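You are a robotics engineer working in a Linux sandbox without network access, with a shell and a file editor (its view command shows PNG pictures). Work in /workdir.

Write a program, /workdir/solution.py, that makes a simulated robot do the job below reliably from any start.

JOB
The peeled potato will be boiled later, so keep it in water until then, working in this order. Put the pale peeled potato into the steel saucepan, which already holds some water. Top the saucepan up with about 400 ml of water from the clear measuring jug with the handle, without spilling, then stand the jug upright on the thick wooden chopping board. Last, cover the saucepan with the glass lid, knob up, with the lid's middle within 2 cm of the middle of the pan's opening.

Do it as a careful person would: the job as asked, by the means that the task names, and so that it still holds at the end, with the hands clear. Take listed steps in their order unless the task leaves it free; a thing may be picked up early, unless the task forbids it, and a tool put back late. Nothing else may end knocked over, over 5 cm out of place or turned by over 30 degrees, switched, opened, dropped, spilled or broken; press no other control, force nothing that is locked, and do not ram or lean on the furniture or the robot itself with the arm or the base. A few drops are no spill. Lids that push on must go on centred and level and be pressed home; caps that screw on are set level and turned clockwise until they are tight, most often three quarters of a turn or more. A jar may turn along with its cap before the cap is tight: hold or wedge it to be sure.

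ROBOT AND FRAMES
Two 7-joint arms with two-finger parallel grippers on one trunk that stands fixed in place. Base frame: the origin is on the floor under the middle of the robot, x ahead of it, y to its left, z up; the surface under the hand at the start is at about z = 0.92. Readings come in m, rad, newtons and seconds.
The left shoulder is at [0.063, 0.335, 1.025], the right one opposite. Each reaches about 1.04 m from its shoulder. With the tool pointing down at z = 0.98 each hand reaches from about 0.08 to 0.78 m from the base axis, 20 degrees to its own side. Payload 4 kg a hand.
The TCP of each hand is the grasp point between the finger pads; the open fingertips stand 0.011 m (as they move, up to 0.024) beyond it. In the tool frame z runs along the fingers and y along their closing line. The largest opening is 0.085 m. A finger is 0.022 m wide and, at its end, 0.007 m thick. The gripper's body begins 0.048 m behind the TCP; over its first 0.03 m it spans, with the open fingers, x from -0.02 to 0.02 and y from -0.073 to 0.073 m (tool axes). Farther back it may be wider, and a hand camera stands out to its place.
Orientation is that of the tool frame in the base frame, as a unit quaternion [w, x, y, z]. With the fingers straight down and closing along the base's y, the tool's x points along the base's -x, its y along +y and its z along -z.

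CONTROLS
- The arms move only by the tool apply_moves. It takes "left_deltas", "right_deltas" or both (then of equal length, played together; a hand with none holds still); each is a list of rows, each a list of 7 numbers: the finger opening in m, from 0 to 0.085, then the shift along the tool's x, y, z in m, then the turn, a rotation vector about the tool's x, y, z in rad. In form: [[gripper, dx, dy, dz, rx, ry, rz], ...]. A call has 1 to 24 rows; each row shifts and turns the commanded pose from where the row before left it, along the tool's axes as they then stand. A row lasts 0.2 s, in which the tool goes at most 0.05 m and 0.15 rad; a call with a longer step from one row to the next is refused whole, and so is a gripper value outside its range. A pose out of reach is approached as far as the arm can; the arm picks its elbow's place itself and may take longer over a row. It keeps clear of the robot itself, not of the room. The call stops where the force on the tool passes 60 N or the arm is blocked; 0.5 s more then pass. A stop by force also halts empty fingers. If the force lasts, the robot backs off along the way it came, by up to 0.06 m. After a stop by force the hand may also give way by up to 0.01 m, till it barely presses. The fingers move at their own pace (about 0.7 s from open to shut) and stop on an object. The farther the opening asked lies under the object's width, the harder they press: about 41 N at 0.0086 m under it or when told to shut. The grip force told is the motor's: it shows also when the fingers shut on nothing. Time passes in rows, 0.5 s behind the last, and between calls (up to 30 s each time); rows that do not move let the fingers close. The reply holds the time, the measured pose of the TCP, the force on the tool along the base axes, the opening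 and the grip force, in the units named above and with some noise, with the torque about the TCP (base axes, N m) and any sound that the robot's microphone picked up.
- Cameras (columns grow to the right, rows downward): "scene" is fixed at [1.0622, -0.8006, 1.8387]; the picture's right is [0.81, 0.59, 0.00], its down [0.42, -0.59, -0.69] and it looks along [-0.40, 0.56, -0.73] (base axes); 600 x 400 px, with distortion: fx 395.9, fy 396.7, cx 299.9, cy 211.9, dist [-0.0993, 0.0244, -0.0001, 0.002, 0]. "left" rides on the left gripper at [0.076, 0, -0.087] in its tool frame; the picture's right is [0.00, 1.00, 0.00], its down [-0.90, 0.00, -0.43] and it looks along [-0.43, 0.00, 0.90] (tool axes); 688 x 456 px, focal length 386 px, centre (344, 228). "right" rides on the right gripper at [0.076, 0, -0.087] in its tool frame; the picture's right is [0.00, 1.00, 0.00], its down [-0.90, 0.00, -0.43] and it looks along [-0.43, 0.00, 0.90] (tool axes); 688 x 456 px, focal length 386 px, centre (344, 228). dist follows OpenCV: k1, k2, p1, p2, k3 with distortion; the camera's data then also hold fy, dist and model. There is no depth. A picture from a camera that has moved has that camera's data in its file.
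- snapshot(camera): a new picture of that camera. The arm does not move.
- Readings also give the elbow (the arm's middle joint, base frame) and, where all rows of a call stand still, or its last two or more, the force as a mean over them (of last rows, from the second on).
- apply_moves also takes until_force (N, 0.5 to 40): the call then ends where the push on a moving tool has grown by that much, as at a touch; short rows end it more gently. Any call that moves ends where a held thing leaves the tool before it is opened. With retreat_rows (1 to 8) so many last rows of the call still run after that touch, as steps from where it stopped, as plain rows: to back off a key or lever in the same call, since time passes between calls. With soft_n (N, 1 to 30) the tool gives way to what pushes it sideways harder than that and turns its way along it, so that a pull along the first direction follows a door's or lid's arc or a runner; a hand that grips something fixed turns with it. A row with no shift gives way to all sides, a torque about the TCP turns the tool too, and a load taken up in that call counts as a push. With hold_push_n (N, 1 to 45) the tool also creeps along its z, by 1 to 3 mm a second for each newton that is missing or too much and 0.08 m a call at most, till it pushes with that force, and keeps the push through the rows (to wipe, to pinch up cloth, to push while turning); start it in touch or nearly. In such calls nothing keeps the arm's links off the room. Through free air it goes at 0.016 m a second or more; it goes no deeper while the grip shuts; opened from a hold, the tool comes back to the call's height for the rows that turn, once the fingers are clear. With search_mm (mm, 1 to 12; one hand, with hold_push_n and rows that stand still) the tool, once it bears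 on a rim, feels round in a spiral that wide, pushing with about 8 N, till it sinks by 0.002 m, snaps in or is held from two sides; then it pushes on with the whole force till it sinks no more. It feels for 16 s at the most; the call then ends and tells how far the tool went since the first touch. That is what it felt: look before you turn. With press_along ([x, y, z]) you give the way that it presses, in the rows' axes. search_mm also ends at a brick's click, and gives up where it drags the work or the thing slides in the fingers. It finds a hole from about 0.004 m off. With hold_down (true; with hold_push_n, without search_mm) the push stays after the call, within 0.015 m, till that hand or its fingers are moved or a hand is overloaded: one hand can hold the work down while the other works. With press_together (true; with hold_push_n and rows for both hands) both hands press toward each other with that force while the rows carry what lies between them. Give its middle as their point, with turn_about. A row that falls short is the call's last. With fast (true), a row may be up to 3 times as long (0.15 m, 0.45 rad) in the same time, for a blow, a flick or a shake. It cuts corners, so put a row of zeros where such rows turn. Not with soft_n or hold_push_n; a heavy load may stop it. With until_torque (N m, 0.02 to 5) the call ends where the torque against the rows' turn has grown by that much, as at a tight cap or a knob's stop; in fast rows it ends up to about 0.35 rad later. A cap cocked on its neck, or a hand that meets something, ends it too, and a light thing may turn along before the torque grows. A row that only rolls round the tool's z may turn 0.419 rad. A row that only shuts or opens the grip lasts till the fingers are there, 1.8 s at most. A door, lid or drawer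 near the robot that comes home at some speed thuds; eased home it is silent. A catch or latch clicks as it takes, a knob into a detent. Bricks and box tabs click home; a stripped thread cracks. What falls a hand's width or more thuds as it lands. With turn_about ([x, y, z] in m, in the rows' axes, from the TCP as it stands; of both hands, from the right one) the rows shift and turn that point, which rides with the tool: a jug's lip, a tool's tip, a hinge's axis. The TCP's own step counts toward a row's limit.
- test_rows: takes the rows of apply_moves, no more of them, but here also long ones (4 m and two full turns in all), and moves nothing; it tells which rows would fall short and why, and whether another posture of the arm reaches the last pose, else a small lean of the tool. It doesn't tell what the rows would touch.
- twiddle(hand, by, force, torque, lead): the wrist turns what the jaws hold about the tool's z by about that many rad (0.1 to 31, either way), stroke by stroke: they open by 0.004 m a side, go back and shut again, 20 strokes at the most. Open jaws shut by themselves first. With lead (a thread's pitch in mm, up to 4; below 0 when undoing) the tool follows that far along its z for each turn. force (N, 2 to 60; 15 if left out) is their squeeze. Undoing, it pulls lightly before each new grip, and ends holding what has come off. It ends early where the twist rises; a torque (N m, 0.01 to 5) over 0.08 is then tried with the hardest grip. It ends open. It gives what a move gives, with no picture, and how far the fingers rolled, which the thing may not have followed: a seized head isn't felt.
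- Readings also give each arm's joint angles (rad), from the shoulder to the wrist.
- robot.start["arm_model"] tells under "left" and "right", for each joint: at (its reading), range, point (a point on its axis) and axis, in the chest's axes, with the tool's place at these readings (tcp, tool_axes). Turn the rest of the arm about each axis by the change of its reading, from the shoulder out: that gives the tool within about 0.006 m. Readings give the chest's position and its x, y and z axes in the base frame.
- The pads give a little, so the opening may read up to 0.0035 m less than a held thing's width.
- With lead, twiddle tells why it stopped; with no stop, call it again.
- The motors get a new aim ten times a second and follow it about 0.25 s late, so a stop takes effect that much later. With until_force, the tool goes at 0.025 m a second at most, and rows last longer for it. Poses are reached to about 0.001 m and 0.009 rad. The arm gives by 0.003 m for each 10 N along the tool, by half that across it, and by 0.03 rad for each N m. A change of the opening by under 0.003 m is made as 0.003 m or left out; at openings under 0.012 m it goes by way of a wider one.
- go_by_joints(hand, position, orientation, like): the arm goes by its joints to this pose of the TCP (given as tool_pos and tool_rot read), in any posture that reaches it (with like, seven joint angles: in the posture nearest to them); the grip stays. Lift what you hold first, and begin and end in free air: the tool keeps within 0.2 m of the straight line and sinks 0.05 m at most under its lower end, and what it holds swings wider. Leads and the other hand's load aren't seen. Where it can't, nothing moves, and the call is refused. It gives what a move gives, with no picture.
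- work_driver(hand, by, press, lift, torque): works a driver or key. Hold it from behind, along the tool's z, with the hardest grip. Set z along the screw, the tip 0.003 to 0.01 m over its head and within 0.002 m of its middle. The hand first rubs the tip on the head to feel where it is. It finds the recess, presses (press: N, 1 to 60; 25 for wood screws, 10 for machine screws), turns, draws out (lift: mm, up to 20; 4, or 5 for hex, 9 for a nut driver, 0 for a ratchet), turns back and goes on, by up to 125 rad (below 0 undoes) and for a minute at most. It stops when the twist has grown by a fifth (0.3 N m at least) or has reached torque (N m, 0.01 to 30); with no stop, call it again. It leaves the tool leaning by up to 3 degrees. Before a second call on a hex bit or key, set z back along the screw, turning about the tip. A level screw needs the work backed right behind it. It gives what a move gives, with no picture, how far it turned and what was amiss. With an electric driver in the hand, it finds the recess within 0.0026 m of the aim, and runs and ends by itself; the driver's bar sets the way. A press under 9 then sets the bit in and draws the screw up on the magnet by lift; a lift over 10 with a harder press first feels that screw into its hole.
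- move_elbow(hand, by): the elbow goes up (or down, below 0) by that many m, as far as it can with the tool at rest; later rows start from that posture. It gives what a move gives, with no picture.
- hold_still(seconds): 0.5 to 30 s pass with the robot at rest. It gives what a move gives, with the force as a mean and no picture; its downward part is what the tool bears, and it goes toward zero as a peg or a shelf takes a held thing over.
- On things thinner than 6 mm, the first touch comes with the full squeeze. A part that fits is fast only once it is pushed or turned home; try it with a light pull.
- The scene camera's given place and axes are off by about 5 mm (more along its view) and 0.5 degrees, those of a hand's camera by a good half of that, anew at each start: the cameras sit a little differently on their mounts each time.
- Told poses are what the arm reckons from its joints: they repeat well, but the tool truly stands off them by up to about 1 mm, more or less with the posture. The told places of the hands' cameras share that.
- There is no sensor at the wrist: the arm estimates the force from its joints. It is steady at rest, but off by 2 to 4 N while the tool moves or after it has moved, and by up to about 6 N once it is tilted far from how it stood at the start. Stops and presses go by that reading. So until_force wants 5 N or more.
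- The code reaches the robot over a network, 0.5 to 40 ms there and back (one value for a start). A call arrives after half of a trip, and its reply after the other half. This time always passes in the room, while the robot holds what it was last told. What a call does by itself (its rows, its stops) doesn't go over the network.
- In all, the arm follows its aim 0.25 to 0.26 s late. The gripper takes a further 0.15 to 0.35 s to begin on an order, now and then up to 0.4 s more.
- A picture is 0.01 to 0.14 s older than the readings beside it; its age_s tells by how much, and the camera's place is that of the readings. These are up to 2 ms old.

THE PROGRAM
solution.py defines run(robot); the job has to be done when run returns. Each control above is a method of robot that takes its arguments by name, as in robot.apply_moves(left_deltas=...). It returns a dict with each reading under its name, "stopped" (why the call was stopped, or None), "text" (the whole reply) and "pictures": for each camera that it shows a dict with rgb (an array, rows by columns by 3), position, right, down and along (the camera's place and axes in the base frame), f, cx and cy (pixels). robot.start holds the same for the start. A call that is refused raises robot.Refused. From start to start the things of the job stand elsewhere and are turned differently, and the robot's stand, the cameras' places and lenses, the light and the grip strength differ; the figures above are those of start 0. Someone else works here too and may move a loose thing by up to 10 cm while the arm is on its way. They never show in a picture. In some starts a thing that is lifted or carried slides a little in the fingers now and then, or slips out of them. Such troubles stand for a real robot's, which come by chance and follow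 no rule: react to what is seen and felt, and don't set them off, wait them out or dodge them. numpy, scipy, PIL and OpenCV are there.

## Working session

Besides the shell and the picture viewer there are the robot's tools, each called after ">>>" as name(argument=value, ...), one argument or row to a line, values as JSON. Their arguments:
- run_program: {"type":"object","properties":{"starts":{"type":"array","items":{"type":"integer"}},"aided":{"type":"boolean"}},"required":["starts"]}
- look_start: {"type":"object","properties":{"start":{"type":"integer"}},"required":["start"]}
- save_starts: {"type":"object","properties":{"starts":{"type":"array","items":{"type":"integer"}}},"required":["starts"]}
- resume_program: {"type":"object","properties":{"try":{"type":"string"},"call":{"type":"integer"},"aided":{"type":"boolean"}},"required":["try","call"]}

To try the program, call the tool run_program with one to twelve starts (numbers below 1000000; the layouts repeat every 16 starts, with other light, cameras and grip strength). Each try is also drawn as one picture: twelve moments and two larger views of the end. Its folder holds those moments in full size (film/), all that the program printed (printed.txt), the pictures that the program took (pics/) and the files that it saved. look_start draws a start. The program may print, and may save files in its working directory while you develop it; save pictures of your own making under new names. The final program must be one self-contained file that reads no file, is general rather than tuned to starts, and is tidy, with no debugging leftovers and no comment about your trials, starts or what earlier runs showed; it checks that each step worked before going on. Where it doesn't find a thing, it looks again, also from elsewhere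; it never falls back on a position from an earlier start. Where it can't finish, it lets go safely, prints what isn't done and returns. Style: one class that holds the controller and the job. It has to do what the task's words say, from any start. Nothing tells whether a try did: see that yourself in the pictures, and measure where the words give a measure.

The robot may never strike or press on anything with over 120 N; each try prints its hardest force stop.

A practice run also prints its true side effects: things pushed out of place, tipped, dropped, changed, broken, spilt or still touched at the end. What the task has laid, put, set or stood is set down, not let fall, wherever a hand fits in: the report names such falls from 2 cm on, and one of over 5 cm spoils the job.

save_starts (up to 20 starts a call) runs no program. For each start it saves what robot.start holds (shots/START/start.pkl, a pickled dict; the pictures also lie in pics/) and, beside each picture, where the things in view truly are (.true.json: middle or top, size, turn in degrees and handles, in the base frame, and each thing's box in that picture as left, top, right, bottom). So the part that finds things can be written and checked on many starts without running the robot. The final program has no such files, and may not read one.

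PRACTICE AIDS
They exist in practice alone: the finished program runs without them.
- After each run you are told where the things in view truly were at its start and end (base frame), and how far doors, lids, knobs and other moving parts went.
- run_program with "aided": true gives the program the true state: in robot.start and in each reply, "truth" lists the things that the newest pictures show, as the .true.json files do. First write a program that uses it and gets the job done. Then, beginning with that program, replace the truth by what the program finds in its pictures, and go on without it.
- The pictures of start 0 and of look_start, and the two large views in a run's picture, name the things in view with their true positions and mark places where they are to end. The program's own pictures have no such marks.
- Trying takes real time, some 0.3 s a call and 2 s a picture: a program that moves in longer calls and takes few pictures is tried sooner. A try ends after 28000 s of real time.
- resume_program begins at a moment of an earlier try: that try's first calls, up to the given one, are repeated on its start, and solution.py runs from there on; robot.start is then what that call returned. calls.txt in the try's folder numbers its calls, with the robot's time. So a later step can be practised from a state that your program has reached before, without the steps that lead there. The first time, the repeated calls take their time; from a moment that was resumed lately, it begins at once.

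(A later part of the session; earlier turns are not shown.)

```bash
cd /workdir && sed -n 750,1030p solution.py
```

```text
            if score < SEEN_IN_HAND or norm(origin(grip @ grasp)) > LEEWAY[kind][1]:
                raise RuntimeError("the jug's wall is not between the fingers")
        self.set_opening(0.0)
        if not WIDTHS[kind][0] < self.width(hand) < WIDTHS[kind][1]:
            self.set_opening(OPENINGS[kind][0])
            raise RuntimeError(f"the fingers did not close on the {kind}")
        self.load, self.grasp, self.grip = kind, inv(grasp), inv(grasp)
        if kind not in self.home or apart(self.known[kind], self.known["saucepan"]) > 0.15:
            self.home[kind] = self.in_the_open(kind, 0.0)
        shift = origin(self.in_the_open(kind, -0.15)) - origin(self.known[kind])
        if norm(shift) > 0.002:     # something may overhang it, as the pan's handle can
            self.follow({hand: frame([0 * UP, 0.01 * UP, 0.01 * UP + shift]) @ self.tool(hand)}, 0.008, 0.1)
        self.carry(self.tool(hand), 0.02)
        if kind in MOST_SLIDE:
            self.check_grip(MOST_SLIDE[kind])

    def check_grip(self, most_slide=np.inf):
        """See how the jug or the lid now sits in the fingers; tell whether that could be seen."""
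        finder = jug_in_hand if self.load == "jug" else lid_in_hand
        score, grip = finder(self.look(self.hand), self.tool(self.hand), self.grasp)
        if score > SEEN_IN_HAND:
            self.grip = grip
        if (origin(self.grip) - origin(self.grasp))[2] > most_slide:
            raise RuntimeError(f"the {self.load} has slid too far in the fingers")
        return score > SEEN_IN_HAND

    def carry(self, goal, slack):
        """Bring the load over a goal pose of the tool, passing over whatever is within slack of its way."""
        path = self.route(self.hand, goal)
        lifts = self.shortfall(placed(path @ self.grip, HULL[self.load]), slack, self.load) + 0.025
        heights = origin(path)[:, 2] + np.maximum(lifts, 0)
        heights = np.minimum(np.maximum.accumulate(heights), np.maximum.accumulate(heights[::-1])[::-1])
        lifted = raised(path, heights - origin(path)[:, 2])
        self.follow({self.hand: np.concatenate([path[:1], lifted])}, (0.025, 0.025, 0.004), 0.1)

    def lower(self, rest):
        """Lower the load until it bears on what is under it, as it should at a pose of the tool."""
        touched = self.move(raised(rest, -0.03), 0.003, guard=7)
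        if not touched or (origin(self.tool(self.hand)) - origin(rest))[2] > 0.035:
            raise RuntimeError(f"the {self.load} did not come to rest where it should")

    def release(self):
        pose = self.tool(self.hand) @ self.grip
        place = origin(pose) * [1, 1, 0]
        kind, self.load = self.load, None
        self.known[kind] = upright(place + self.floor(kind, place) * UP, yaw_of(pose))
        self.set_opening(OPENINGS[kind][1])
        self.withdraw()

    def withdraw(self):
        """Draw the empty hand back until it is above all things, then open it."""
        tool = self.tool(self.hand)
        distance = min(TABLE + 0.23 - origin(tool)[2], 0.2)
        if distance > 0.005:
            self.follow({self.hand: np.array([tool, backed(tool, distance)])}, 0.02, 0.1, strict=False)
        self.set_opening(OPEN)

    def choose(self, options, merits):
        """The best option or, in a step that keeps going wrong, one of the nearly best."""
        return options[self.random.choice(np.flatnonzero(merits >= merits.max() - 0.02 * max(self.troubles - 1, 0)))]

    # What is where

    def board_margin(self, places):
        """How far within the board's edge places are."""
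        board = self.known["board"]
        return (BOARD[:2] - np.abs((places - origin(board)) @ board[:3, :2])).min(-1)

    def floor(self, kind, places):
        """Height of what a thing would rest on at places."""
        floor = np.full(places.shape[:-1], TABLE)
        if kind in HOVERS and "board" in self.known:
            floor = np.where(self.board_margin(places) > 0, TABLE + BOARD[2], floor)
        if kind in ("potato", "lid") and "saucepan" in self.known:
            on_pan = apart(frame(places), self.known["saucepan"]) < 0.075
            floor = np.where(on_pan, TABLE + (PAN_FLOOR if kind == "potato" else PAN_SEAT), floor)
        return floor

    def places(self, kind, reach):
        """Where a thing could stand: within reach of its known place or, with no reach, anywhere."""
        low, high = [0.15, -0.8], [1.05, 0.8]
        if reach:
            low, high = origin(self.known[kind]) - reach, origin(self.known[kind]) + reach
        step = 0.02 if kind == "board" else 0.004
        places = grid(np.arange(low[0], high[0], step), np.arange(low[1], high[1], step), 0.0)
        places[:, 2] = self.floor(kind, places)
        if kind in ("bowl", "saucepan") and "board" in self.known:
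            places = places[(self.board_margin(places) > 0) == (kind == "bowl")]
        return places

    def in_the_open(self, kind, least_x):
        """The pose nearest to a thing's own, at least so far ahead, from which it can go straight up."""
        known = self.known[kind]
        shifts = grid(np.arange(least_x, 0.15, 0.005), np.arange(-0.15, 0.15, 0.005), 0.0)
        poses = frame(shifts) @ known
        hemmed_in = self.shortfall(placed(poses, HULL[kind]), 0, kind) > 0.03
        off_level = self.floor(kind, origin(poses)) != self.floor(kind, origin(known))
        return poses[np.argmin(norm(shifts, axis=1) + (hemmed_in | off_level))]

    def shortfall(self, points, slack, *ignored):
        """How far each set of points has to rise to be above the table and all things within slack."""
        tops = np.full(points.shape[:-1], TABLE)
        for kind in self.known.keys() - set(ignored):
            pose = self.known[kind]
            local = (points - origin(pose)) @ pose[:3, :2]
            for x, length, width, radius, height in BULK[kind]:
                gap = norm(np.maximum(np.abs(local - [x, 0]) - [length, width], 0), axis=-1) - radius
                tops = np.maximum(tops, origin(pose)[2] + height - 3 * np.maximum(gap - slack, 0))
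        return (tops - points[..., 2]).max(-1)

    # Looking

    def look(self, hand):
        reply = self.robot.snapshot(camera=hand)
        self.readings.update(reply)
        pic = dict(reply["pictures"][hand])
        return {**pic, "pose": self.tool(hand) @ self.mount[hand], "clear": finger_mask(pic, self.width(hand))}

    def spot(self, kind, pics, reach=None):
        """A thing's pose in pictures, within reach of its known place or anywhere; None if it isn't seen."""
        places, before = self.places(kind, reach), self.known.get(kind)
        if kind == "board":
            found = boards(pics, places)
        elif kind == "potato":
            found = [(score, pose) for pic in pics for floor in np.unique(places[:, 2])
                     for score, pose in potatoes(pic, floor) if self.floor(kind, origin(pose)) == floor]
        else:
            found = [item for pic in pics for item in round_things(pic, kind, places)]
            if reach:
                score, pose = refine(pics[0], kind, before)
                found.append((score + 0.1, pose))
        score, pose = max(found, key=lambda item: item[0], default=(0, None))
        if score < SEEN[kind]:
            return None
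        if kind == "saucepan":
            return with_handle(min(pics, key=lambda pic: apart(pic["pose"], pose)), pose)
        if kind in ("potato", "lid") and before is not None:
            swing = wrap(2 * (yaw_of(pose) - yaw_of(before))) / 2 if kind == "potato" else 0.0
            return upright(origin(pose), yaw_of(before) + swing)
        return pose

    def survey(self, *kinds):
        """Search the table for things from one vantage after another. The bowl need not be there."""
        pics = []
        for vantage in VANTAGES:
            self.station({hand: self.vantage(hand, *vantage) for hand in SIDE})
            pics += [self.look(hand) for hand in SIDE]
            if len(pics) < 4 and kinds != ("board", "bowl"):
                continue
            missing = []
            for kind in kinds:
                pose = self.spot(kind, pics, 0.14 if kind == "board" and kind in self.known else None)
                if pose is None:
                    missing.append(kind)
                else:
                    self.known[kind] = pose
            if not set(missing) - {"bowl"}:
                return
        raise RuntimeError("not seen: " + ", ".join(missing))

    def locate(self, kind):
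        """Find a thing exactly, from above, with the other hand standing by; give the picture."""
        for _ in range(4):
            hand, expected = self.hand_for(kind), self.known[kind]
            self.station({hand: self.view_from_above(hand, kind), OTHER[hand]: self.stand_by(OTHER[hand], "saucepan")})
            pic = self.look(hand)
            pose = self.spot(kind, [pic], 0.14)
            if pose is None:
                self.survey(kind)
                continue
            self.known[kind] = pose
            if apart(pose, expected) < 0.04 and hand == self.hand_for(kind):
                return pic
        raise RuntimeError(f"the {kind} can't be made out from above")

    def confirm(self, hand, kind, tolerance):
        """Check that a thing still stands at its known place; give its pose as seen."""
        pose, known = self.spot(kind, [self.look(hand)], 0.12), self.known[kind]
        turned = kind in ("potato", "jug") and pose is not None and abs(yaw_of(inv(known) @ pose)) > 0.2
        if pose is None or apart(pose, known) > tolerance or turned:
            raise RuntimeError(f"the {kind} is not seen where it was")
        return pose

    def hand_for(self, kind):
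        return "left" if kind != "jug" and origin(self.known[kind])[1] > 0 else "right"

    def view_from_above(self, hand, kind):
        target, outward = origin(self.known[kind]), bearing(hand, self.known[kind])
        distance = 0.34 if kind in ("potato", "lid") else 0.42
        leans = rad(np.arange(0, 46, 5))
        rays = np.outer(np.sin(leans), heading(outward)) - np.outer(np.cos(leans), UP)
        tools = np.array([viewing(target - distance * ray, ray, outward) for ray in rays])
        return self.choose(tools, ease(hand, tools) - 0.3 * leans)

    def stand_by(self, hand, kind):
        """A tool pose out of the other arm's way from which the camera sees a thing."""
        target = origin(self.known[kind])
        place = np.array([np.clip(target[0] - 0.03, 0.42, 0.54), target[1] + 0.42 * SIDE[hand], TABLE + 0.43])
        return viewing(place, unit(target + 0.08 * UP - place) - 0.4 * UP, rad(25) * SIDE[hand])

    def vantage(self, hand, x, y, lean):
        return viewing([x, y * SIDE[hand], TABLE + 0.5], np.array([np.tan(rad(lean)), 0, -1]))

    # Moving

    def tool(self, hand):
        turned = Rotation.from_quat(np.roll(self.readings[hand + "_tool_rot"], -1))
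        return frame(self.readings[hand + "_tool_pos"], turned.as_matrix())

    def width(self, hand):
        return self.readings[hand + "_gripper_width"]

    def joints(self, hand):
        return self.readings[hand + "_joint angles"]

    def route(self, hand, goal):
        """Tool poses to a goal. The hand, or the jug in it, goes straight and winds the way the wrist has room for."""
        start = self.tool(hand)
        body = self.grip if self.load == "jug" and hand == self.hand else FINGERS_DOWN
        first, last = start @ body, goal @ body
        swing = wrap(yaw_of(last) - yaw_of(first))
        if abs(swing) > 0.3:
            roll = -SIDE[hand] * self.joints(hand)[6]
            expected = posture(hand, goal)[1] - roll + bearing(hand, goal) - bearing(hand, start)
            swing = expected + wrap(swing - expected)
        leans = turn(np.linspace(lean_of(first), lean_of(last), 60))
        twists = turn(np.outer(yaw_of(first) + np.linspace(0, swing, 60), UP))
        return frame(np.linspace(origin(first), origin(last), 60), leans @ twists) @ inv(body)

    def move(self, goal, speed=0.045, guard=None):
        """Take the working hand to a tool pose; with a guard, stop at that force and tell whether it was met."""
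        return self.follow({self.hand: self.route(self.hand, goal)}, speed, 0.14, guard)

    def station(self, goals):
        """Take empty hands to poses in free air, or as near as they get; high up, unwind the arms."""
        self.follow({hand: self.route(hand, goal) for hand, goal in goals.items()}, 0.045, 0.14, strict=False)
        for hand, goal in goals.items():
            wound = abs(self.joints(hand)[2]) > 0.9 or not reached(goal, self.tool(hand))
            if wound and min(origin(goal)[2], origin(self.tool(hand))[2]) > TABLE + 0.28:
                orientation = np.roll(Rotation.from_matrix(goal[:3, :3]).as_quat(), 1)
                with suppress(self.robot.Refused):
                    self.readings.update(self.robot.go_by_joints(
                        hand=hand, position=origin(goal).tolist(), orientation=orientation.tolist(),
                        like=elbow_up(hand, goal)))

    def follow(self, paths, speed, rate, guard=None, strict=True):
        """Play paths at up to speed (m, also per axis) and rate (rad) a row; tell whether the guard's force was met."""
        options = {"until_force": guard} if guard else {}
        for call in paced(list(paths.values()), speed, rate):
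            rows = {hand + "_deltas": rows_through(self.tool(hand), poses, self.opening[hand])
                    for hand, poses in zip(paths, call)}
            self.readings.update(self.robot.apply_moves(**rows, **options))
            stopped = self.readings["stopped"]
            if self.load and stopped:
                self.set_opening(0.0)
            if self.load and self.width(self.hand) < WIDTHS[self.load][0]:
                kind, self.load = self.load, None
                place = origin(self.tool(self.hand) @ self.grip) * [1, 1, 0]
                self.known[kind] = frame(place + self.floor(kind, place) * UP, self.known[kind][:3, :3])
                raise RuntimeError(f"the {kind} slipped out of the fingers")
            if stopped and guard:
                return True
            if stopped:
                raise RuntimeError(stopped)
            if not all(reached(poses[-1], self.tool(hand)) for hand, poses in zip(paths, call)):
                if strict:
                    raise RuntimeError("the arm did not reach its pose")
                break
        return False

    def set_opening(self, opening):
        self.opening[self.hand] = opening
        self.readings.update(self.robot.apply_moves(**{self.hand + "_deltas": [[opening, 0, 0, 0, 0, 0, 0]]}))


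def run(robot):
    PotatoJob(robot).run()
```

>>> run_program(
  starts=[3000,3001,3002,3003,3004,3005,3006,3007,3008,3009,3010,3011],
)

```text
start 3000: the program ran to its end; ended at 215 s after 123 calls; force stops 0; side effects: none; picture: runs/029_start3000/film.png
truly, at the start (base frame, m): peeled potato middle [0.69, 0.019, 0.982], turned -71.0 degrees; saucepan middle [0.35, 0.025, 0.969], turned 97.0 degrees; measuring jug middle [0.439, -0.432, 0.992], turned 140.0 degrees; chopping board middle [0.809, -0.128, 0.94], turned -90.0 degrees; saucepan lid middle [0.368, 0.499, 0.949], turned 160.0 degrees
truly, at the end (base frame, m): saucepan middle [0.35, 0.025, 0.969], turned 97.0 degrees; measuring jug middle [0.659, -0.283, 1.032], turned -122.0 degrees; chopping board middle [0.809, -0.128, 0.94], turned -90.0 degrees; saucepan lid middle [0.36, -0.057, 1.036], turned 78.0 degrees
Done.

start 3001: the program ran to its end; ended at 218 s after 120 calls; force stops 0; side effects: none; picture: runs/029_start3001/film.png
truly, at the start (base frame, m): peeled potato middle [0.69, 0.019, 0.982], turned -71.0 degrees; saucepan middle [0.387, -0.02, 0.969], turned 180.0 degrees; measuring jug middle [0.431, -0.437, 0.992], turned -14.0 degrees; chopping board middle [0.809, -0.128, 0.94], turned -90.0 degrees; saucepan lid middle [0.36, 0.336, 0.949], turned 161.0 degrees
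truly, at the end (base frame, m): saucepan middle [0.387, -0.02, 0.969], turned 180.0 degrees; measuring jug middle [0.654, -0.28, 1.032], turned -142.0 degrees; chopping board middle [0.809, -0.128, 0.94], turned -90.0 degrees; saucepan lid middle [0.471, -0.021, 1.036], turned 117.0 degrees
Done.

start 3002: the program ran to its end; ended at 298 s after 157 calls; force stops 0; side effects: none; picture: runs/029_start3002/film.png
truly, at the start (base frame, m): peeled potato middle [0.69, 0.019, 0.982], turned -71.0 degrees; saucepan middle [0.387, -0.02, 0.969], turned 180.0 degrees; measuring jug middle [0.398, -0.413, 0.992], turned -48.0 degrees; chopping board middle [0.809, -0.128, 0.94], turned -90.0 degrees; saucepan lid middle [0.38, 0.262, 0.949], turned 116.0 degrees
truly, at the end (base frame, m): saucepan middle [0.387, -0.02, 0.969], turned 180.0 degrees; measuring jug middle [0.654, -0.281, 1.032], turned -143.0 degrees; chopping board middle [0.809, -0.128, 0.94], turned -90.0 degrees; saucepan lid middle [0.47, -0.021, 1.036], turned 88.0 degrees
Trouble (pour the water and stand the jug on the board): the jug has slid too far in the fingers
Done.

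start 3003: the program ran to its end; ended at 226 s after 134 calls; force stops 0; side effects: none; picture: runs/029_start3003/film.png
truly, at the start (base frame, m): peeled potato middle [0.64, 0.019, 0.982], turned -71.0 degrees; saucepan middle [0.337, -0.02, 0.969], turned 180.0 degrees; measuring jug middle [0.325, -0.266, 0.992], turned 124.0 degrees; chopping board middle [0.759, -0.128, 0.94], turned -90.0 degrees; saucepan lid middle [0.356, 0.22, 0.949], turned -75.0 degrees
truly, at the end (base frame, m): saucepan middle [0.337, -0.02, 0.969], turned 180.0 degrees; measuring jug middle [0.61, -0.282, 1.032], turned -122.0 degrees; chopping board middle [0.759, -0.128, 0.94], turned -90.0 degrees; saucepan lid middle [0.421, -0.021, 1.035], turned -111.0 degrees
Trouble (cover the saucepan): the lid is not seen where it was
Done.

start 3004: the program ran to its end; ended at 208 s after 119 calls; force stops 0; side effects: none; picture: runs/029_start3004/film.png
truly, at the start (base frame, m): peeled potato middle [0.64, 0.019, 0.982], turned -71.0 degrees; saucepan middle [0.337, -0.02, 0.969], turned 180.0 degrees; measuring jug middle [0.392, -0.393, 0.992], turned -93.0 degrees; chopping board middle [0.759, -0.128, 0.94], turned -90.0 degrees; saucepan lid middle [0.371, 0.362, 0.949], turned 92.0 degrees
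truly, at the end (base frame, m): saucepan middle [0.337, -0.02, 0.969], turned 180.0 degrees; measuring jug middle [0.614, -0.285, 1.032], turned -122.0 degrees; chopping board middle [0.759, -0.128, 0.94], turned -90.0 degrees; saucepan lid middle [0.421, -0.019, 1.036], turned 43.0 degrees
Done.

start 3005: the program ran to its end; ended at 239 s after 137 calls; force stops 0; side effects: none; picture: runs/029_start3005/film.png
truly, at the start (base frame, m): peeled potato middle [0.69, 0.019, 0.982], turned -71.0 degrees; saucepan middle [0.401, -0.137, 0.969], turned -96.0 degrees; measuring jug middle [0.322, -0.442, 0.992], turned 95.0 degrees; chopping board middle [0.809, -0.128, 0.94], turned -90.0 degrees; saucepan lid middle [0.369, 0.454, 0.949], turned -165.0 degrees
truly, at the end (base frame, m): saucepan middle [0.401, -0.137, 0.969], turned -96.0 degrees; measuring jug middle [0.659, -0.282, 1.032], turned -121.0 degrees; chopping board middle [0.809, -0.128, 0.94], turned -90.0 degrees; saucepan lid middle [0.409, -0.054, 1.036], turned 114.0 degrees
Trouble (cover the saucepan): the lid is not seen where it was
Done.

start 3006: the program ran to its end; ended at 207 s after 119 calls; force stops 0; side effects: none; picture: runs/029_start3006/film.png
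truly, at the start (base frame, m): peeled potato middle [0.74, 0.019, 0.982], turned -71.0 degrees; saucepan middle [0.437, -0.02, 0.969], turned 180.0 degrees; measuring jug middle [0.402, -0.206, 0.992], turned -168.0 degrees; chopping board middle [0.859, -0.128, 0.94], turned -90.0 degrees; saucepan lid middle [0.377, 0.472, 0.949], turned 95.0 degrees
truly, at the end (base frame, m): saucepan middle [0.437, -0.02, 0.969], turned 180.0 degrees; measuring jug middle [0.71, -0.282, 1.032], turned -121.0 degrees; chopping board middle [0.859, -0.128, 0.94], turned -90.0 degrees; saucepan lid middle [0.52, -0.02, 1.035], turned 34.0 degrees
Done.

start 3007: the program ran to its end; ended at 208 s after 120 calls; force stops 0; side effects: none; picture: runs/029_start3007/film.png
truly, at the start (base frame, m): peeled potato middle [0.69, 0.019, 0.982], turned -71.0 degrees; saucepan middle [0.387, -0.02, 0.969], turned 180.0 degrees; measuring jug middle [0.379, -0.24, 0.992], turned -82.0 degrees; chopping board middle [0.809, -0.128, 0.94], turned -90.0 degrees; saucepan lid middle [0.344, 0.329, 0.949], turned 1.0 degrees
truly, at the end (base frame, m): saucepan middle [0.387, -0.02, 0.969], turned 180.0 degrees; measuring jug middle [0.655, -0.277, 1.032], turned -142.0 degrees; chopping board middle [0.809, -0.128, 0.94], turned -90.0 degrees; saucepan lid middle [0.47, -0.02, 1.035], turned -39.0 degrees
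Done.

start 3008: the program ran to its end; ended at 240 s after 138 calls; force stops 0; side effects: none; picture: runs/029_start3008/film.png
truly, at the start (base frame, m): peeled potato middle [0.74, 0.019, 0.982], turned -71.0 degrees; saucepan middle [0.437, -0.02, 0.969], turned 180.0 degrees; measuring jug middle [0.429, -0.452, 0.992], turned -21.0 degrees; chopping board middle [0.859, -0.128, 0.94], turned -90.0 degrees; saucepan lid middle [0.405, 0.335, 0.949], turned 148.0 degrees
truly, at the end (base frame, m): saucepan middle [0.437, -0.02, 0.969], turned 180.0 degrees; measuring jug middle [0.711, -0.282, 1.032], turned -122.0 degrees; chopping board middle [0.859, -0.128, 0.94], turned -90.0 degrees; saucepan lid middle [0.519, -0.02, 1.035], turned 111.0 degrees
Trouble (cover the saucepan): the lid slipped out of the fingers
Done.

start 3009: the program ran to its end; ended at 213 s after 122 calls; force stops 0; side effects: none; picture: runs/029_start3009/film.png
truly, at the start (base frame, m): peeled potato middle [0.69, 0.069, 0.982], turned -71.0 degrees; saucepan middle [0.387, 0.03, 0.969], turned 180.0 degrees; measuring jug middle [0.413, -0.283, 0.992], turned -39.0 degrees; chopping board middle [0.809, -0.078, 0.94], turned -90.0 degrees; saucepan lid middle [0.343, 0.293, 0.949], turned -46.0 degrees
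truly, at the end (base frame, m): saucepan middle [0.387, 0.03, 0.969], turned 180.0 degrees; measuring jug middle [0.654, -0.23, 1.032], turned -143.0 degrees; chopping board middle [0.809, -0.078, 0.94], turned -90.0 degrees; saucepan lid middle [0.47, 0.029, 1.035], turned -74.0 degrees
Done.

start 3010: the program ran to its end; ended at 205 s after 119 calls; force stops 0; side effects: none; picture: runs/029_start3010/film.png
truly, at the start (base frame, m): peeled potato middle [0.69, 0.069, 0.982], turned -71.0 degrees; saucepan middle [0.387, 0.03, 0.969], turned 180.0 degrees; measuring jug middle [0.419, -0.319, 0.992], turned 64.0 degrees; chopping board middle [0.809, -0.078, 0.94], turned -90.0 degrees; saucepan lid middle [0.327, 0.25, 0.949], turned -7.0 degrees
truly, at the end (base frame, m): saucepan middle [0.387, 0.03, 0.969], turned 180.0 degrees; measuring jug middle [0.656, -0.231, 1.032], turned -122.0 degrees; chopping board middle [0.809, -0.078, 0.94], turned -90.0 degrees; saucepan lid middle [0.47, 0.03, 1.035], turned -26.0 degrees
Done.

start 3011: the program ran to its end; ended at 223 s after 122 calls; force stops 0; side effects: none; picture: runs/029_start3011/film.png
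truly, at the start (base frame, m): peeled potato middle [0.69, 0.019, 0.982], turned -71.0 degrees; saucepan middle [0.371, 0.171, 0.969], turned 84.0 degrees; measuring jug middle [0.368, -0.288, 0.992], turned 26.0 degrees; chopping board middle [0.809, -0.128, 0.94], turned -90.0 degrees; saucepan lid middle [0.354, 0.469, 0.949], turned -93.0 degrees
truly, at the end (base frame, m): saucepan middle [0.371, 0.171, 0.969], turned 84.0 degrees; measuring jug middle [0.652, -0.278, 1.032], turned -141.0 degrees; chopping board middle [0.809, -0.128, 0.94], turned -90.0 degrees; saucepan lid middle [0.362, 0.088, 1.036], turned -157.0 degrees
Done.
```

```bash
cd /workdir && cat dev/amounts.py dev/ends.py dev/drops.py dev/slides.py; python dev/amounts.py 029; python dev/ends.py 029; python dev/drops.py 029; python dev/slides.py 029
```

```text
"""python dev/amounts.py RUNPREFIX : jug levels before/after and the final tilt, from the pictures of each try"""
import sys, glob, json, os
sys.path.insert(0,'/workdir')
import solution as S, numpy as np, cv2
from numpy.linalg import inv, norm
from multiprocessing import Pool
def load(f):
    j=json.load(open(f)); rgb=cv2.imread(f[:-5]+'.png')[:,:,::-1].copy()
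    R=np.column_stack([j['right'],j['down'],j['along']]); u,_,v=np.linalg.svd(R); R=u@v
    pose=S.frame(np.array(j['position']),R)
    return {**j,'rgb':rgb,'pose':pose}, pose@inv(S.CAMERA)
def one(d):
    cv2.setNumThreads(1)
    p0,t0=load(d+'/pics/000_right.json'); mount=S.frame(S.mount_error(p0,t0))@S.CAMERA
    out=[]; tilts=[]; crops=[]
    for f in sorted(glob.glob(d+'/pics/*_right.json'))[1:]:
        pic,tool=load(f); pic['pose']=tool@mount; pic['clear']=S.finger_mask(pic,0.085)
        eye,al=S.origin(pic['pose']),pic['pose'][:3,2]
        t=eye+0.42*al
        for fl in (0.92,0.96):
            if abs(t[2]-fl)<0.019:
                pl=S.grid(t[0]+np.arange(-.05,.05,.004),t[1]+np.arange(-.05,.05,.004),fl)
                sc,P=max(S.round_things(pic,'jug',pl),key=lambda i:i[0])
                if sc>0.38:
                    out.append(f"{os.path.basename(f)[:3]}:{'board' if fl>.93 else 'table'} {S.water_in(pic,P):.0f}")
        tilts.append(np.degrees(np.arccos(-tool[2,2])))
    return f"{os.path.basename(d)}  "+'  '.join(out)+f"  max tool tilt {max(tilts):.0f} mount {np.round((S.origin(mount)-S.origin(S.CAMERA))*1000,1)}"
if __name__=='__main__':
    ds=[d for p in sys.argv[1:] for d in sorted(glob.glob(f'/workdir/runs/{p}_start*'))]
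    with Pool(4) as P:
        for r in P.imap(one,ds): print(r,flush=True)
import sys,glob,os
from PIL import Image, ImageDraw
ds=[d for p in sys.argv[1:] for d in sorted(glob.glob(f'/workdir/runs/{p}_start*'))]
W,H=480,300
im=Image.new('RGB',(4*W,((len(ds)+3)//4)*H))
for i,d in enumerate(ds):
    f=sorted(glob.glob(d+'/film/*.png'))[-1]
    a=Image.open(f).convert('RGB').crop((100,90,500,340)).resize((W,H),Image.LANCZOS)
    ImageDraw.Draw(a).text((4,4),os.path.basename(d),fill='red')
    im.paste(a,(i%4*W,i//4*H))
im.save('/tmp/v/ends.png')
import sys,glob,os,json
from PIL import Image, ImageDraw
ds=[d for p in sys.argv[1:] for d in sorted(glob.glob(f'/workdir/runs/{p}_start*'))]
W=330
im=Image.new('RGB',(6*W,((len(ds)+5)//6)*W))
for i,d in enumerate(ds):
    f=sorted(glob.glob(d+'/pics/*.png'))[-1]
    a=Image.open(f).convert('RGB').crop((344-200,228-200,344+200,228+200)).resize((W,W),Image.LANCZOS)
    ImageDraw.Draw(a).text((4,4),os.path.basename(d),fill='red')
    im.paste(a,(i%6*W,i//6*W))
im.save('/tmp/v/m.png')
import sys, glob, os
sys.path.insert(0,'/workdir'); sys.path.insert(0,'/workdir/dev')
import solution as S, numpy as np, cv2
from numpy.linalg import inv
from amounts import load
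from multiprocessing import Pool
from scipy.spatial.transform import Rotation
a=np.radians(-40); G=inv(S.pointing(0.0558*S.heading(a)+0.114*S.UP,a-np.pi/2,np.radians(4),a+np.pi))
def one(d):
    cv2.setNumThreads(1)
    p0,t0=load(d+'/pics/000_right.json'); mount=S.frame(S.mount_error(p0,t0))@S.CAMERA
    out=[]
    for f in sorted(glob.glob(d+'/pics/*_right.json'))[1:]:
        pic,tool=load(f); pic['pose']=tool@mount
        if S.origin(tool)[2]>1.21 or S.red_marks(pic).shape[1]<5: continue
        sc,g=S.jug_in_hand(pic,tool,G)
        if sc>0.27: out.append(f"{int(os.path.basename(f)[:3])}:{1000*(S.origin(g)-S.origin(G))[2]:.0f}")
    return os.path.basename(d)+' '+' '.join(out)
if __name__=='__main__':
    ds=[d for p in sys.argv[1:] for d in sorted(glob.glob(f'/workdir/runs/{p}_start*'))]
    with Pool(2) as P:
        for r in P.imap(one,ds): print(r,flush=True)
029_start3000  049:table 545  058:table 540  112:board 96  max tool tilt 67 mount [ 1.  -0.1 -0. ]
029_start3001  047:table 507  056:table 507  111:board 92  max tool tilt 69 mount [-1.9 -3.4  4.2]
029_start3002  047:table 481  056:table 481  094:table 481  102:table 481  155:board 38  max tool tilt 71 mount [-2.   0.5  1.1]
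029_start3003  042:table 1110  046:table 485  055:table 485  110:board 31  max tool tilt 71 mount [ 0.3 -1.3  0.6]
029_start3004  046:table 554  055:table 549  109:board 104  max tool tilt 68 mount [-2.4  1.1 -0.7]
029_start3005  044:table 1065  048:table 582  054:table 1035  057:table 582  082:board 1040  112:board 150  max tool tilt 64 mount [-0.8 -1.6 -1.7]
029_start3006  048:table 531  056:table 531  109:board 92  max tool tilt 67 mount [0.9 0.9 2.3]
029_start3007  048:table 526  056:table 526  110:board 81  max tool tilt 68 mount [2.6 3.3 0.6]
029_start3008  046:table 512  055:table 512  109:board 81  max tool tilt 69 mount [-1.1  1.1  1.6]
029_start3009  046:table 554  055:table 559  082:board 1030  112:board 131  max tool tilt 65 mount [4.6 0.2 1.1]
029_start3010  046:table 573  055:table 573  109:board 123  max tool tilt 64 mount [ 0.6 -0.5  3.1]
029_start3011  051:table 559  059:table 559  113:board 88  max tool tilt 65 mount [-0.9  0.6  1. ]
029_start3000 60:66 62:68 66:1 70:3 75:2 79:3 81:0 84:1 86:2 89:0 95:2 102:2
029_start3001 58:67 61:61 65:2 68:13 76:12 80:11 82:13 85:13 87:13 90:13 96:13 102:14
029_start3002 59:73 61:66 65:4 68:13 76:23 105:74 107:60 110:4 114:1 121:6 125:4 127:6 129:5 132:6 134:4 140:5 145:4
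029_start3003 59:73 63:1 67:1 74:2 78:4 80:1 83:2 85:-0 88:2 94:3 100:1
029_start3004 57:74 60:63 64:1 67:2 72:8 78:10 81:10 83:9 86:10 92:8 98:10
029_start3005 59:70 61:70 65:1 69:1 76:1 79:1 82:2 84:2 86:-1 89:-0 95:1 102:-2
029_start3006 58:72 61:65 65:2 68:2 74:4 77:3 80:-0 82:1 85:3 87:2 94:3 100:3
029_start3007 59:76 61:63 65:-1 68:1 73:-0 77:2 79:0 82:0 84:2 87:1 93:0 99:1
029_start3008 57:71 60:65 64:2 67:3 74:4 78:6 80:3 83:2 85:4 87:3 94:4 100:5
029_start3009 59:72 61:61 65:1 68:-0 76:10 80:9 82:10 85:8 87:8 89:10 96:11 103:10
029_start3010 57:73 59:49 63:0 67:3 74:2 77:2 80:3 83:3 85:3 87:3 94:1 100:3
029_start3011 62:64 64:54 68:4 71:2 78:0 81:1 84:4 86:1 88:3 91:1 97:1 104:8
```

View /tmp/v/ends.png

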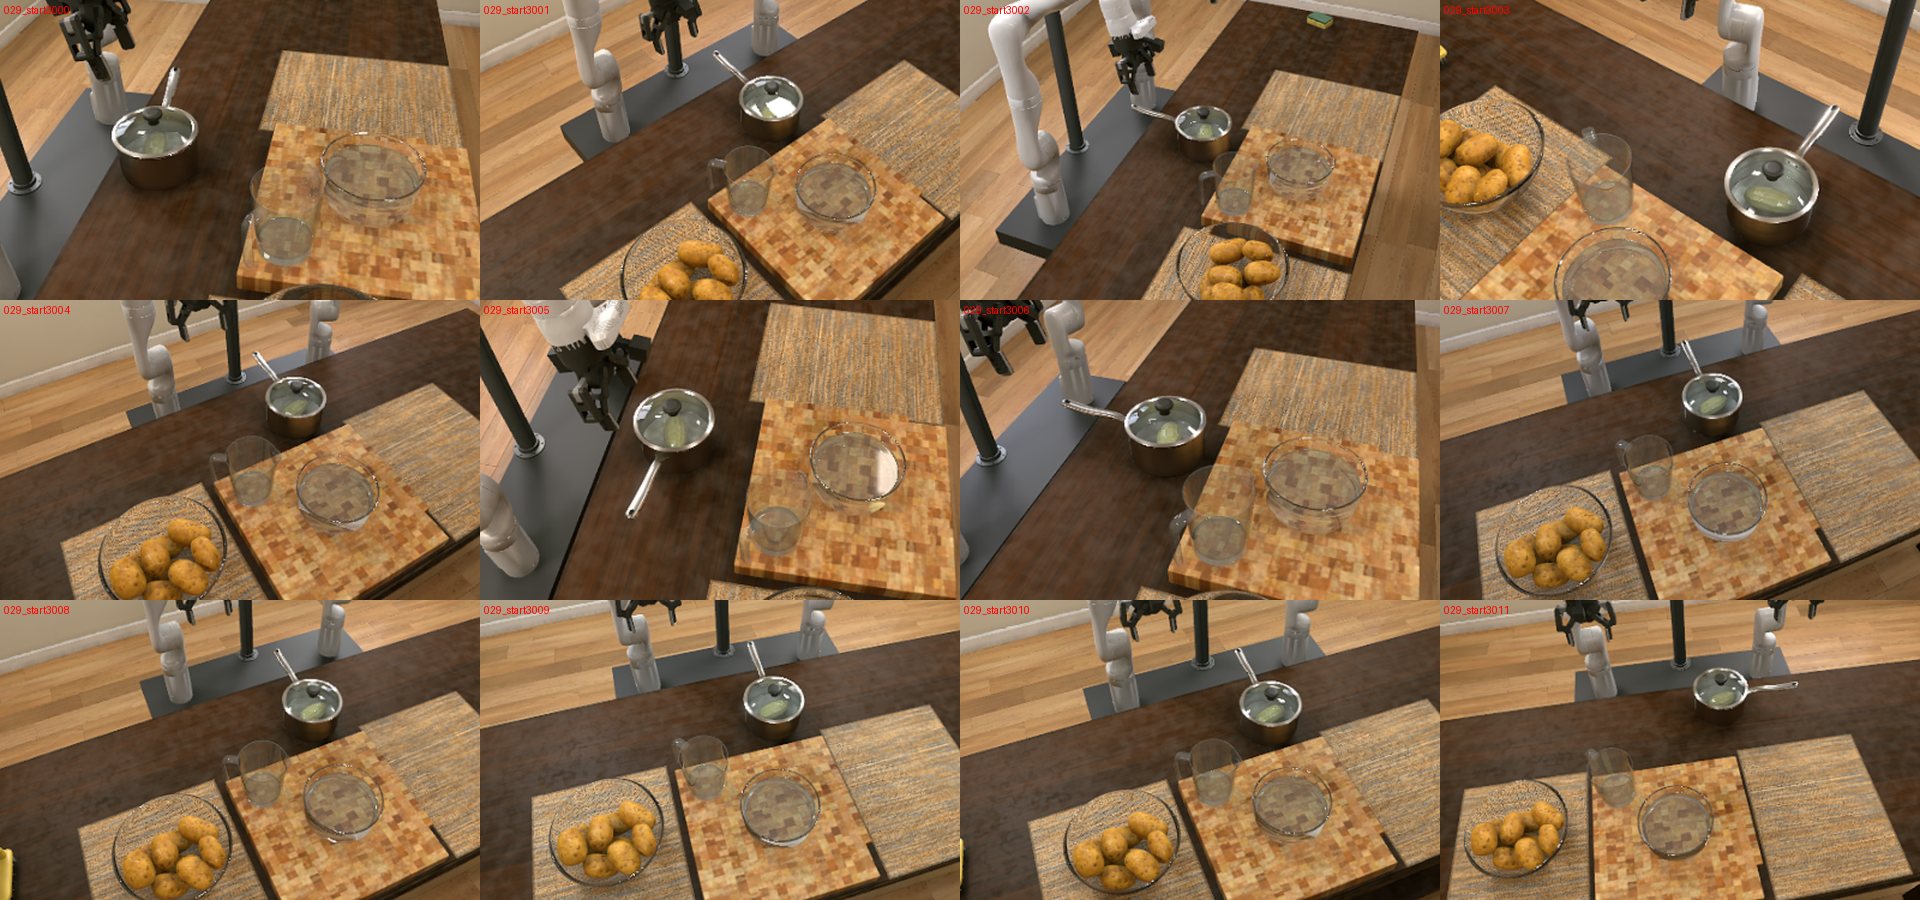

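View /tmp/v/m.png

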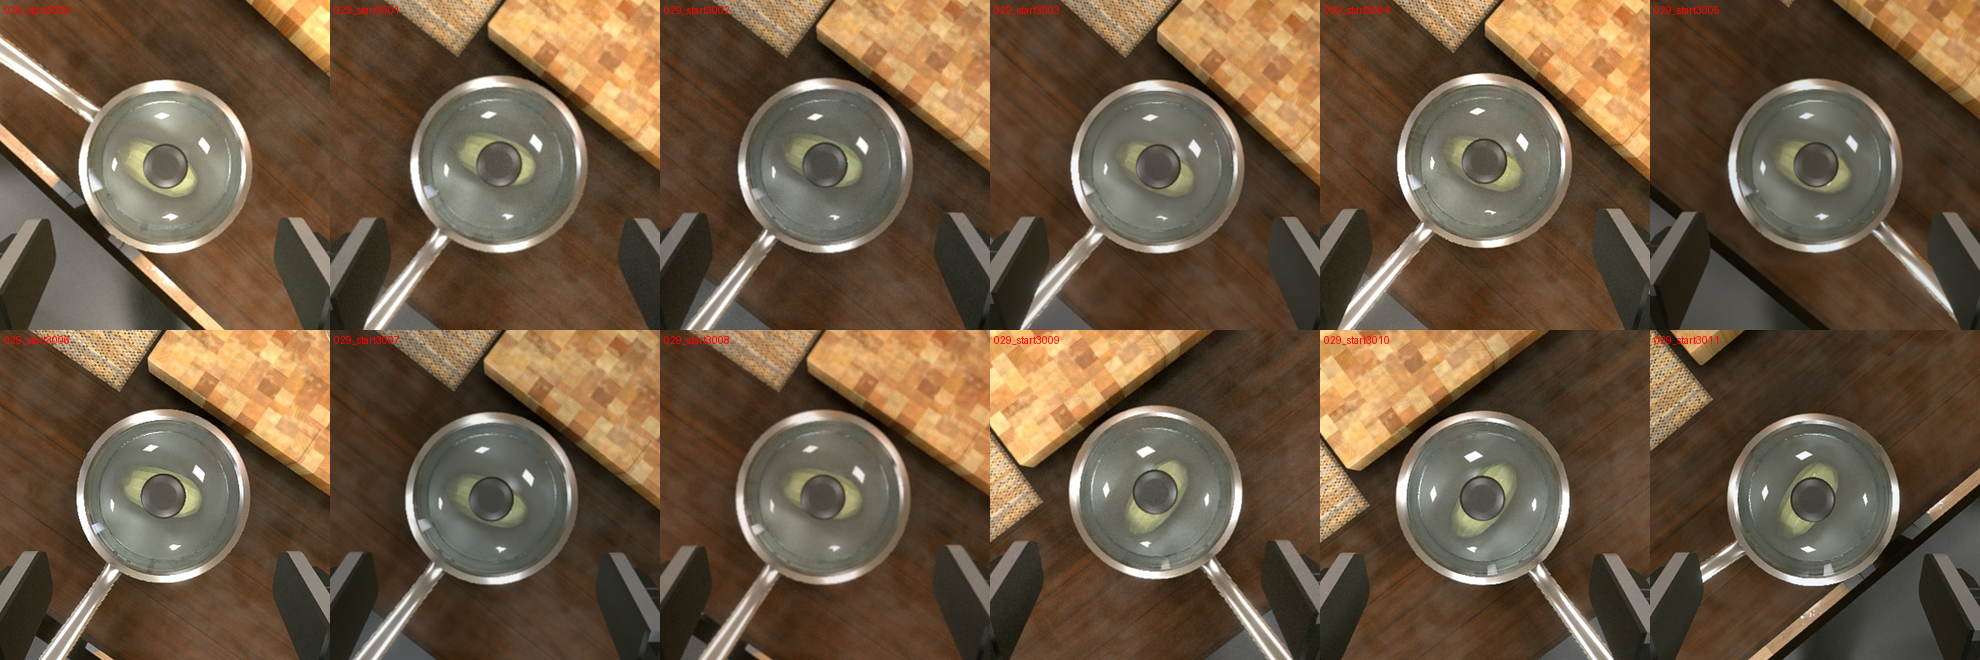

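>>> run_program(
  starts=[3012,3013,3014,3015,3016,3017,3018,3019,3020,3021,3022,3023],
)

```text
start 3012: the program ran to its end; ended at 213 s after 121 calls; force stops 0; side effects: none; picture: runs/030_start3012/film.png
truly, at the start (base frame, m): peeled potato middle [0.69, 0.069, 0.982], turned -71.0 degrees; saucepan middle [0.326, 0.002, 0.969], turned -86.0 degrees; measuring jug middle [0.327, -0.388, 0.992], turned 102.0 degrees; chopping board middle [0.809, -0.078, 0.94], turned -90.0 degrees; saucepan lid middle [0.372, 0.386, 0.949], turned -64.0 degrees
truly, at the end (base frame, m): saucepan middle [0.326, 0.002, 0.969], turned -86.0 degrees; measuring jug middle [0.655, -0.228, 1.032], turned -142.0 degrees; chopping board middle [0.809, -0.078, 0.94], turned -90.0 degrees; saucepan lid middle [0.32, 0.084, 1.036], turned -117.0 degrees
Done.

start 3013: the program ran to its end; ended at 218 s after 121 calls; force stops 0; side effects: none; picture: runs/030_start3013/film.png
truly, at the start (base frame, m): peeled potato middle [0.64, 0.019, 0.982], turned -71.0 degrees; saucepan middle [0.337, -0.02, 0.969], turned 180.0 degrees; measuring jug middle [0.379, -0.238, 0.992], turned -94.0 degrees; chopping board middle [0.759, -0.128, 0.94], turned -90.0 degrees; saucepan lid middle [0.386, 0.33, 0.949], turned 92.0 degrees
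truly, at the end (base frame, m): saucepan middle [0.337, -0.02, 0.969], turned 180.0 degrees; measuring jug middle [0.607, -0.287, 1.032], turned -122.0 degrees; chopping board middle [0.759, -0.128, 0.94], turned -90.0 degrees; saucepan lid middle [0.421, -0.019, 1.036], turned 52.0 degrees
Done.

start 3014: the program ran to its end; ended at 211 s after 119 calls; force stops 0; side effects: none; picture: runs/030_start3014/film.png
truly, at the start (base frame, m): peeled potato middle [0.74, -0.031, 0.982], turned -71.0 degrees; saucepan middle [0.437, -0.07, 0.969], turned 180.0 degrees; measuring jug middle [0.42, -0.323, 0.992], turned -84.0 degrees; chopping board middle [0.859, -0.178, 0.94], turned -90.0 degrees; saucepan lid middle [0.454, 0.32, 0.949], turned 159.0 degrees
truly, at the end (base frame, m): saucepan middle [0.437, -0.07, 0.969], turned 180.0 degrees; measuring jug middle [0.717, -0.332, 1.032], turned -103.0 degrees; chopping board middle [0.859, -0.178, 0.94], turned -90.0 degrees; saucepan lid middle [0.519, -0.069, 1.036], turned 120.0 degrees
Done.

start 3015: the program ran to its end; ended at 240 s after 138 calls; force stops 0; side effects: none; picture: runs/030_start3015/film.png
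truly, at the start (base frame, m): peeled potato middle [0.64, 0.069, 0.982], turned -71.0 degrees; saucepan middle [0.327, 0.091, 0.969], turned 122.0 degrees; measuring jug middle [0.362, -0.348, 0.992], turned -11.0 degrees; chopping board middle [0.759, -0.078, 0.94], turned -90.0 degrees; saucepan lid middle [0.327, 0.531, 0.949], turned 102.0 degrees
truly, at the end (base frame, m): saucepan middle [0.327, 0.091, 0.969], turned 122.0 degrees; measuring jug middle [0.604, -0.239, 1.032], turned -142.0 degrees; chopping board middle [0.759, -0.078, 0.94], turned -90.0 degrees; saucepan lid middle [0.372, 0.022, 1.036], turned 19.0 degrees; potato middle [0.675, -0.416, 0.992], turned -134.0 degrees
Trouble (cover the saucepan): the lid is not seen where it was
Done.

start 3016: the program ran to its end; ended at 236 s after 137 calls; force stops 0; side effects: none; picture: runs/030_start3016/film.png
truly, at the start (base frame, m): peeled potato middle [0.69, 0.019, 0.982], turned -71.0 degrees; saucepan middle [0.35, 0.025, 0.969], turned 97.0 degrees; measuring jug middle [0.439, -0.432, 0.992], turned 140.0 degrees; chopping board middle [0.809, -0.128, 0.94], turned -90.0 degrees; saucepan lid middle [0.368, 0.499, 0.949], turned 160.0 degrees
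truly, at the end (base frame, m): saucepan middle [0.35, 0.025, 0.969], turned 97.0 degrees; measuring jug middle [0.656, -0.283, 1.032], turned -121.0 degrees; chopping board middle [0.809, -0.128, 0.94], turned -90.0 degrees; saucepan lid middle [0.36, -0.058, 1.036], turned 74.0 degrees
Trouble (cover the saucepan): the lid is not seen where it was
Done.

start 3017: the program ran to its end; ended at 229 s after 134 calls; force stops 0; side effects: none; picture: runs/030_start3017/film.png
truly, at the start (base frame, m): peeled potato middle [0.69, 0.019, 0.982], turned -71.0 degrees; saucepan middle [0.387, -0.02, 0.969], turned 180.0 degrees; measuring jug middle [0.431, -0.437, 0.992], turned -14.0 degrees; chopping board middle [0.809, -0.128, 0.94], turned -90.0 degrees; saucepan lid middle [0.36, 0.336, 0.949], turned 161.0 degrees
truly, at the end (base frame, m): saucepan middle [0.387, -0.02, 0.969], turned 180.0 degrees; measuring jug middle [0.658, -0.282, 1.032], turned -122.0 degrees; chopping board middle [0.809, -0.128, 0.94], turned -90.0 degrees; saucepan lid middle [0.47, -0.02, 1.035], turned 125.0 degrees
Trouble (cover the saucepan): the lid is not seen where it was
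Done.

start 3018: the program ran to its end; ended at 216 s after 121 calls; force stops 0; side effects: none; picture: runs/030_start3018/film.png
truly, at the start (base frame, m): peeled potato middle [0.69, 0.019, 0.982], turned -71.0 degrees; saucepan middle [0.387, -0.02, 0.969], turned 180.0 degrees; measuring jug middle [0.398, -0.413, 0.992], turned -48.0 degrees; chopping board middle [0.81, -0.128, 0.94], turned -90.0 degrees; saucepan lid middle [0.38, 0.262, 0.949], turned 116.0 degrees
truly, at the end (base frame, m): saucepan middle [0.387, -0.02, 0.969], turned 180.0 degrees; measuring jug middle [0.655, -0.279, 1.032], turned -142.0 degrees; chopping board middle [0.81, -0.128, 0.94], turned -90.0 degrees; saucepan lid middle [0.471, -0.019, 1.036], turned 88.0 degrees
Done.

start 3019: the program ran to its end; ended at 232 s after 135 calls; force stops 0; side effects: none; picture: runs/030_start3019/film.png
truly, at the start (base frame, m): peeled potato middle [0.64, 0.019, 0.982], turned -71.0 degrees; saucepan middle [0.337, -0.02, 0.969], turned 180.0 degrees; measuring jug middle [0.325, -0.266, 0.992], turned 124.0 degrees; chopping board middle [0.759, -0.128, 0.94], turned -90.0 degrees; saucepan lid middle [0.356, 0.22, 0.949], turned -75.0 degrees
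truly, at the end (base frame, m): saucepan middle [0.337, -0.02, 0.969], turned 180.0 degrees; measuring jug middle [0.604, -0.28, 1.032], turned -141.0 degrees; chopping board middle [0.759, -0.128, 0.94], turned -90.0 degrees; saucepan lid middle [0.419, -0.02, 1.036], turned -116.0 degrees
Trouble (cover the saucepan): the lid is not seen where it was
Done.

start 3020: the program ran to its end; ended at 212 s after 119 calls; force stops 0; side effects: none; picture: runs/030_start3020/film.png
truly, at the start (base frame, m): peeled potato middle [0.64, 0.019, 0.982], turned -71.0 degrees; saucepan middle [0.337, -0.02, 0.969], turned 180.0 degrees; measuring jug middle [0.392, -0.393, 0.992], turned -93.0 degrees; chopping board middle [0.759, -0.128, 0.94], turned -90.0 degrees; saucepan lid middle [0.371, 0.362, 0.949], turned 92.0 degrees
truly, at the end (base frame, m): saucepan middle [0.337, -0.02, 0.969], turned 180.0 degrees; measuring jug middle [0.613, -0.291, 1.032], turned -99.0 degrees; chopping board middle [0.759, -0.128, 0.94], turned -90.0 degrees; saucepan lid middle [0.421, -0.021, 1.035], turned 42.0 degrees
Done.

start 3021: the program ran to its end; ended at 236 s after 136 calls; force stops 0; side effects: none; picture: runs/030_start3021/film.png
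truly, at the start (base frame, m): peeled potato middle [0.69, 0.019, 0.982], turned -71.0 degrees; saucepan middle [0.401, -0.137, 0.969], turned -96.0 degrees; measuring jug middle [0.322, -0.442, 0.992], turned 95.0 degrees; chopping board middle [0.809, -0.128, 0.94], turned -90.0 degrees; saucepan lid middle [0.369, 0.454, 0.949], turned -165.0 degrees
truly, at the end (base frame, m): saucepan middle [0.401, -0.137, 0.969], turned -96.0 degrees; measuring jug middle [0.653, -0.278, 1.032], turned -141.0 degrees; chopping board middle [0.809, -0.128, 0.94], turned -90.0 degrees; saucepan lid middle [0.409, -0.054, 1.035], turned 141.0 degrees
Trouble (cover the saucepan): the lid is not seen where it was
Done.

start 3022: the program ran to its end; ended at 207 s after 119 calls; force stops 0; side effects: none; picture: runs/030_start3022/film.png
truly, at the start (base frame, m): peeled potato middle [0.74, 0.019, 0.982], turned -71.0 degrees; saucepan middle [0.437, -0.02, 0.969], turned 180.0 degrees; measuring jug middle [0.402, -0.206, 0.992], turned -168.0 degrees; chopping board middle [0.859, -0.128, 0.94], turned -90.0 degrees; saucepan lid middle [0.377, 0.472, 0.949], turned 95.0 degrees
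truly, at the end (base frame, m): saucepan middle [0.437, -0.02, 0.969], turned 180.0 degrees; measuring jug middle [0.708, -0.283, 1.032], turned -122.0 degrees; chopping board middle [0.859, -0.128, 0.94], turned -90.0 degrees; saucepan lid middle [0.519, -0.02, 1.036], turned 34.0 degrees
Done.

start 3023: the program ran to its end; ended at 208 s after 119 calls; force stops 0; side effects: none; picture: runs/030_start3023/film.png
truly, at the start (base frame, m): peeled potato middle [0.69, 0.019, 0.982], turned -71.0 degrees; saucepan middle [0.387, -0.02, 0.969], turned 180.0 degrees; measuring jug middle [0.379, -0.24, 0.992], turned -82.0 degrees; chopping board middle [0.809, -0.128, 0.94], turned -90.0 degrees; saucepan lid middle [0.344, 0.329, 0.949], turned 1.0 degrees
truly, at the end (base frame, m): saucepan middle [0.387, -0.02, 0.969], turned 180.0 degrees; measuring jug middle [0.653, -0.277, 1.032], turned -142.0 degrees; chopping board middle [0.809, -0.128, 0.94], turned -90.0 degrees; saucepan lid middle [0.469, -0.021, 1.036], turned -39.0 degrees
Done.
```

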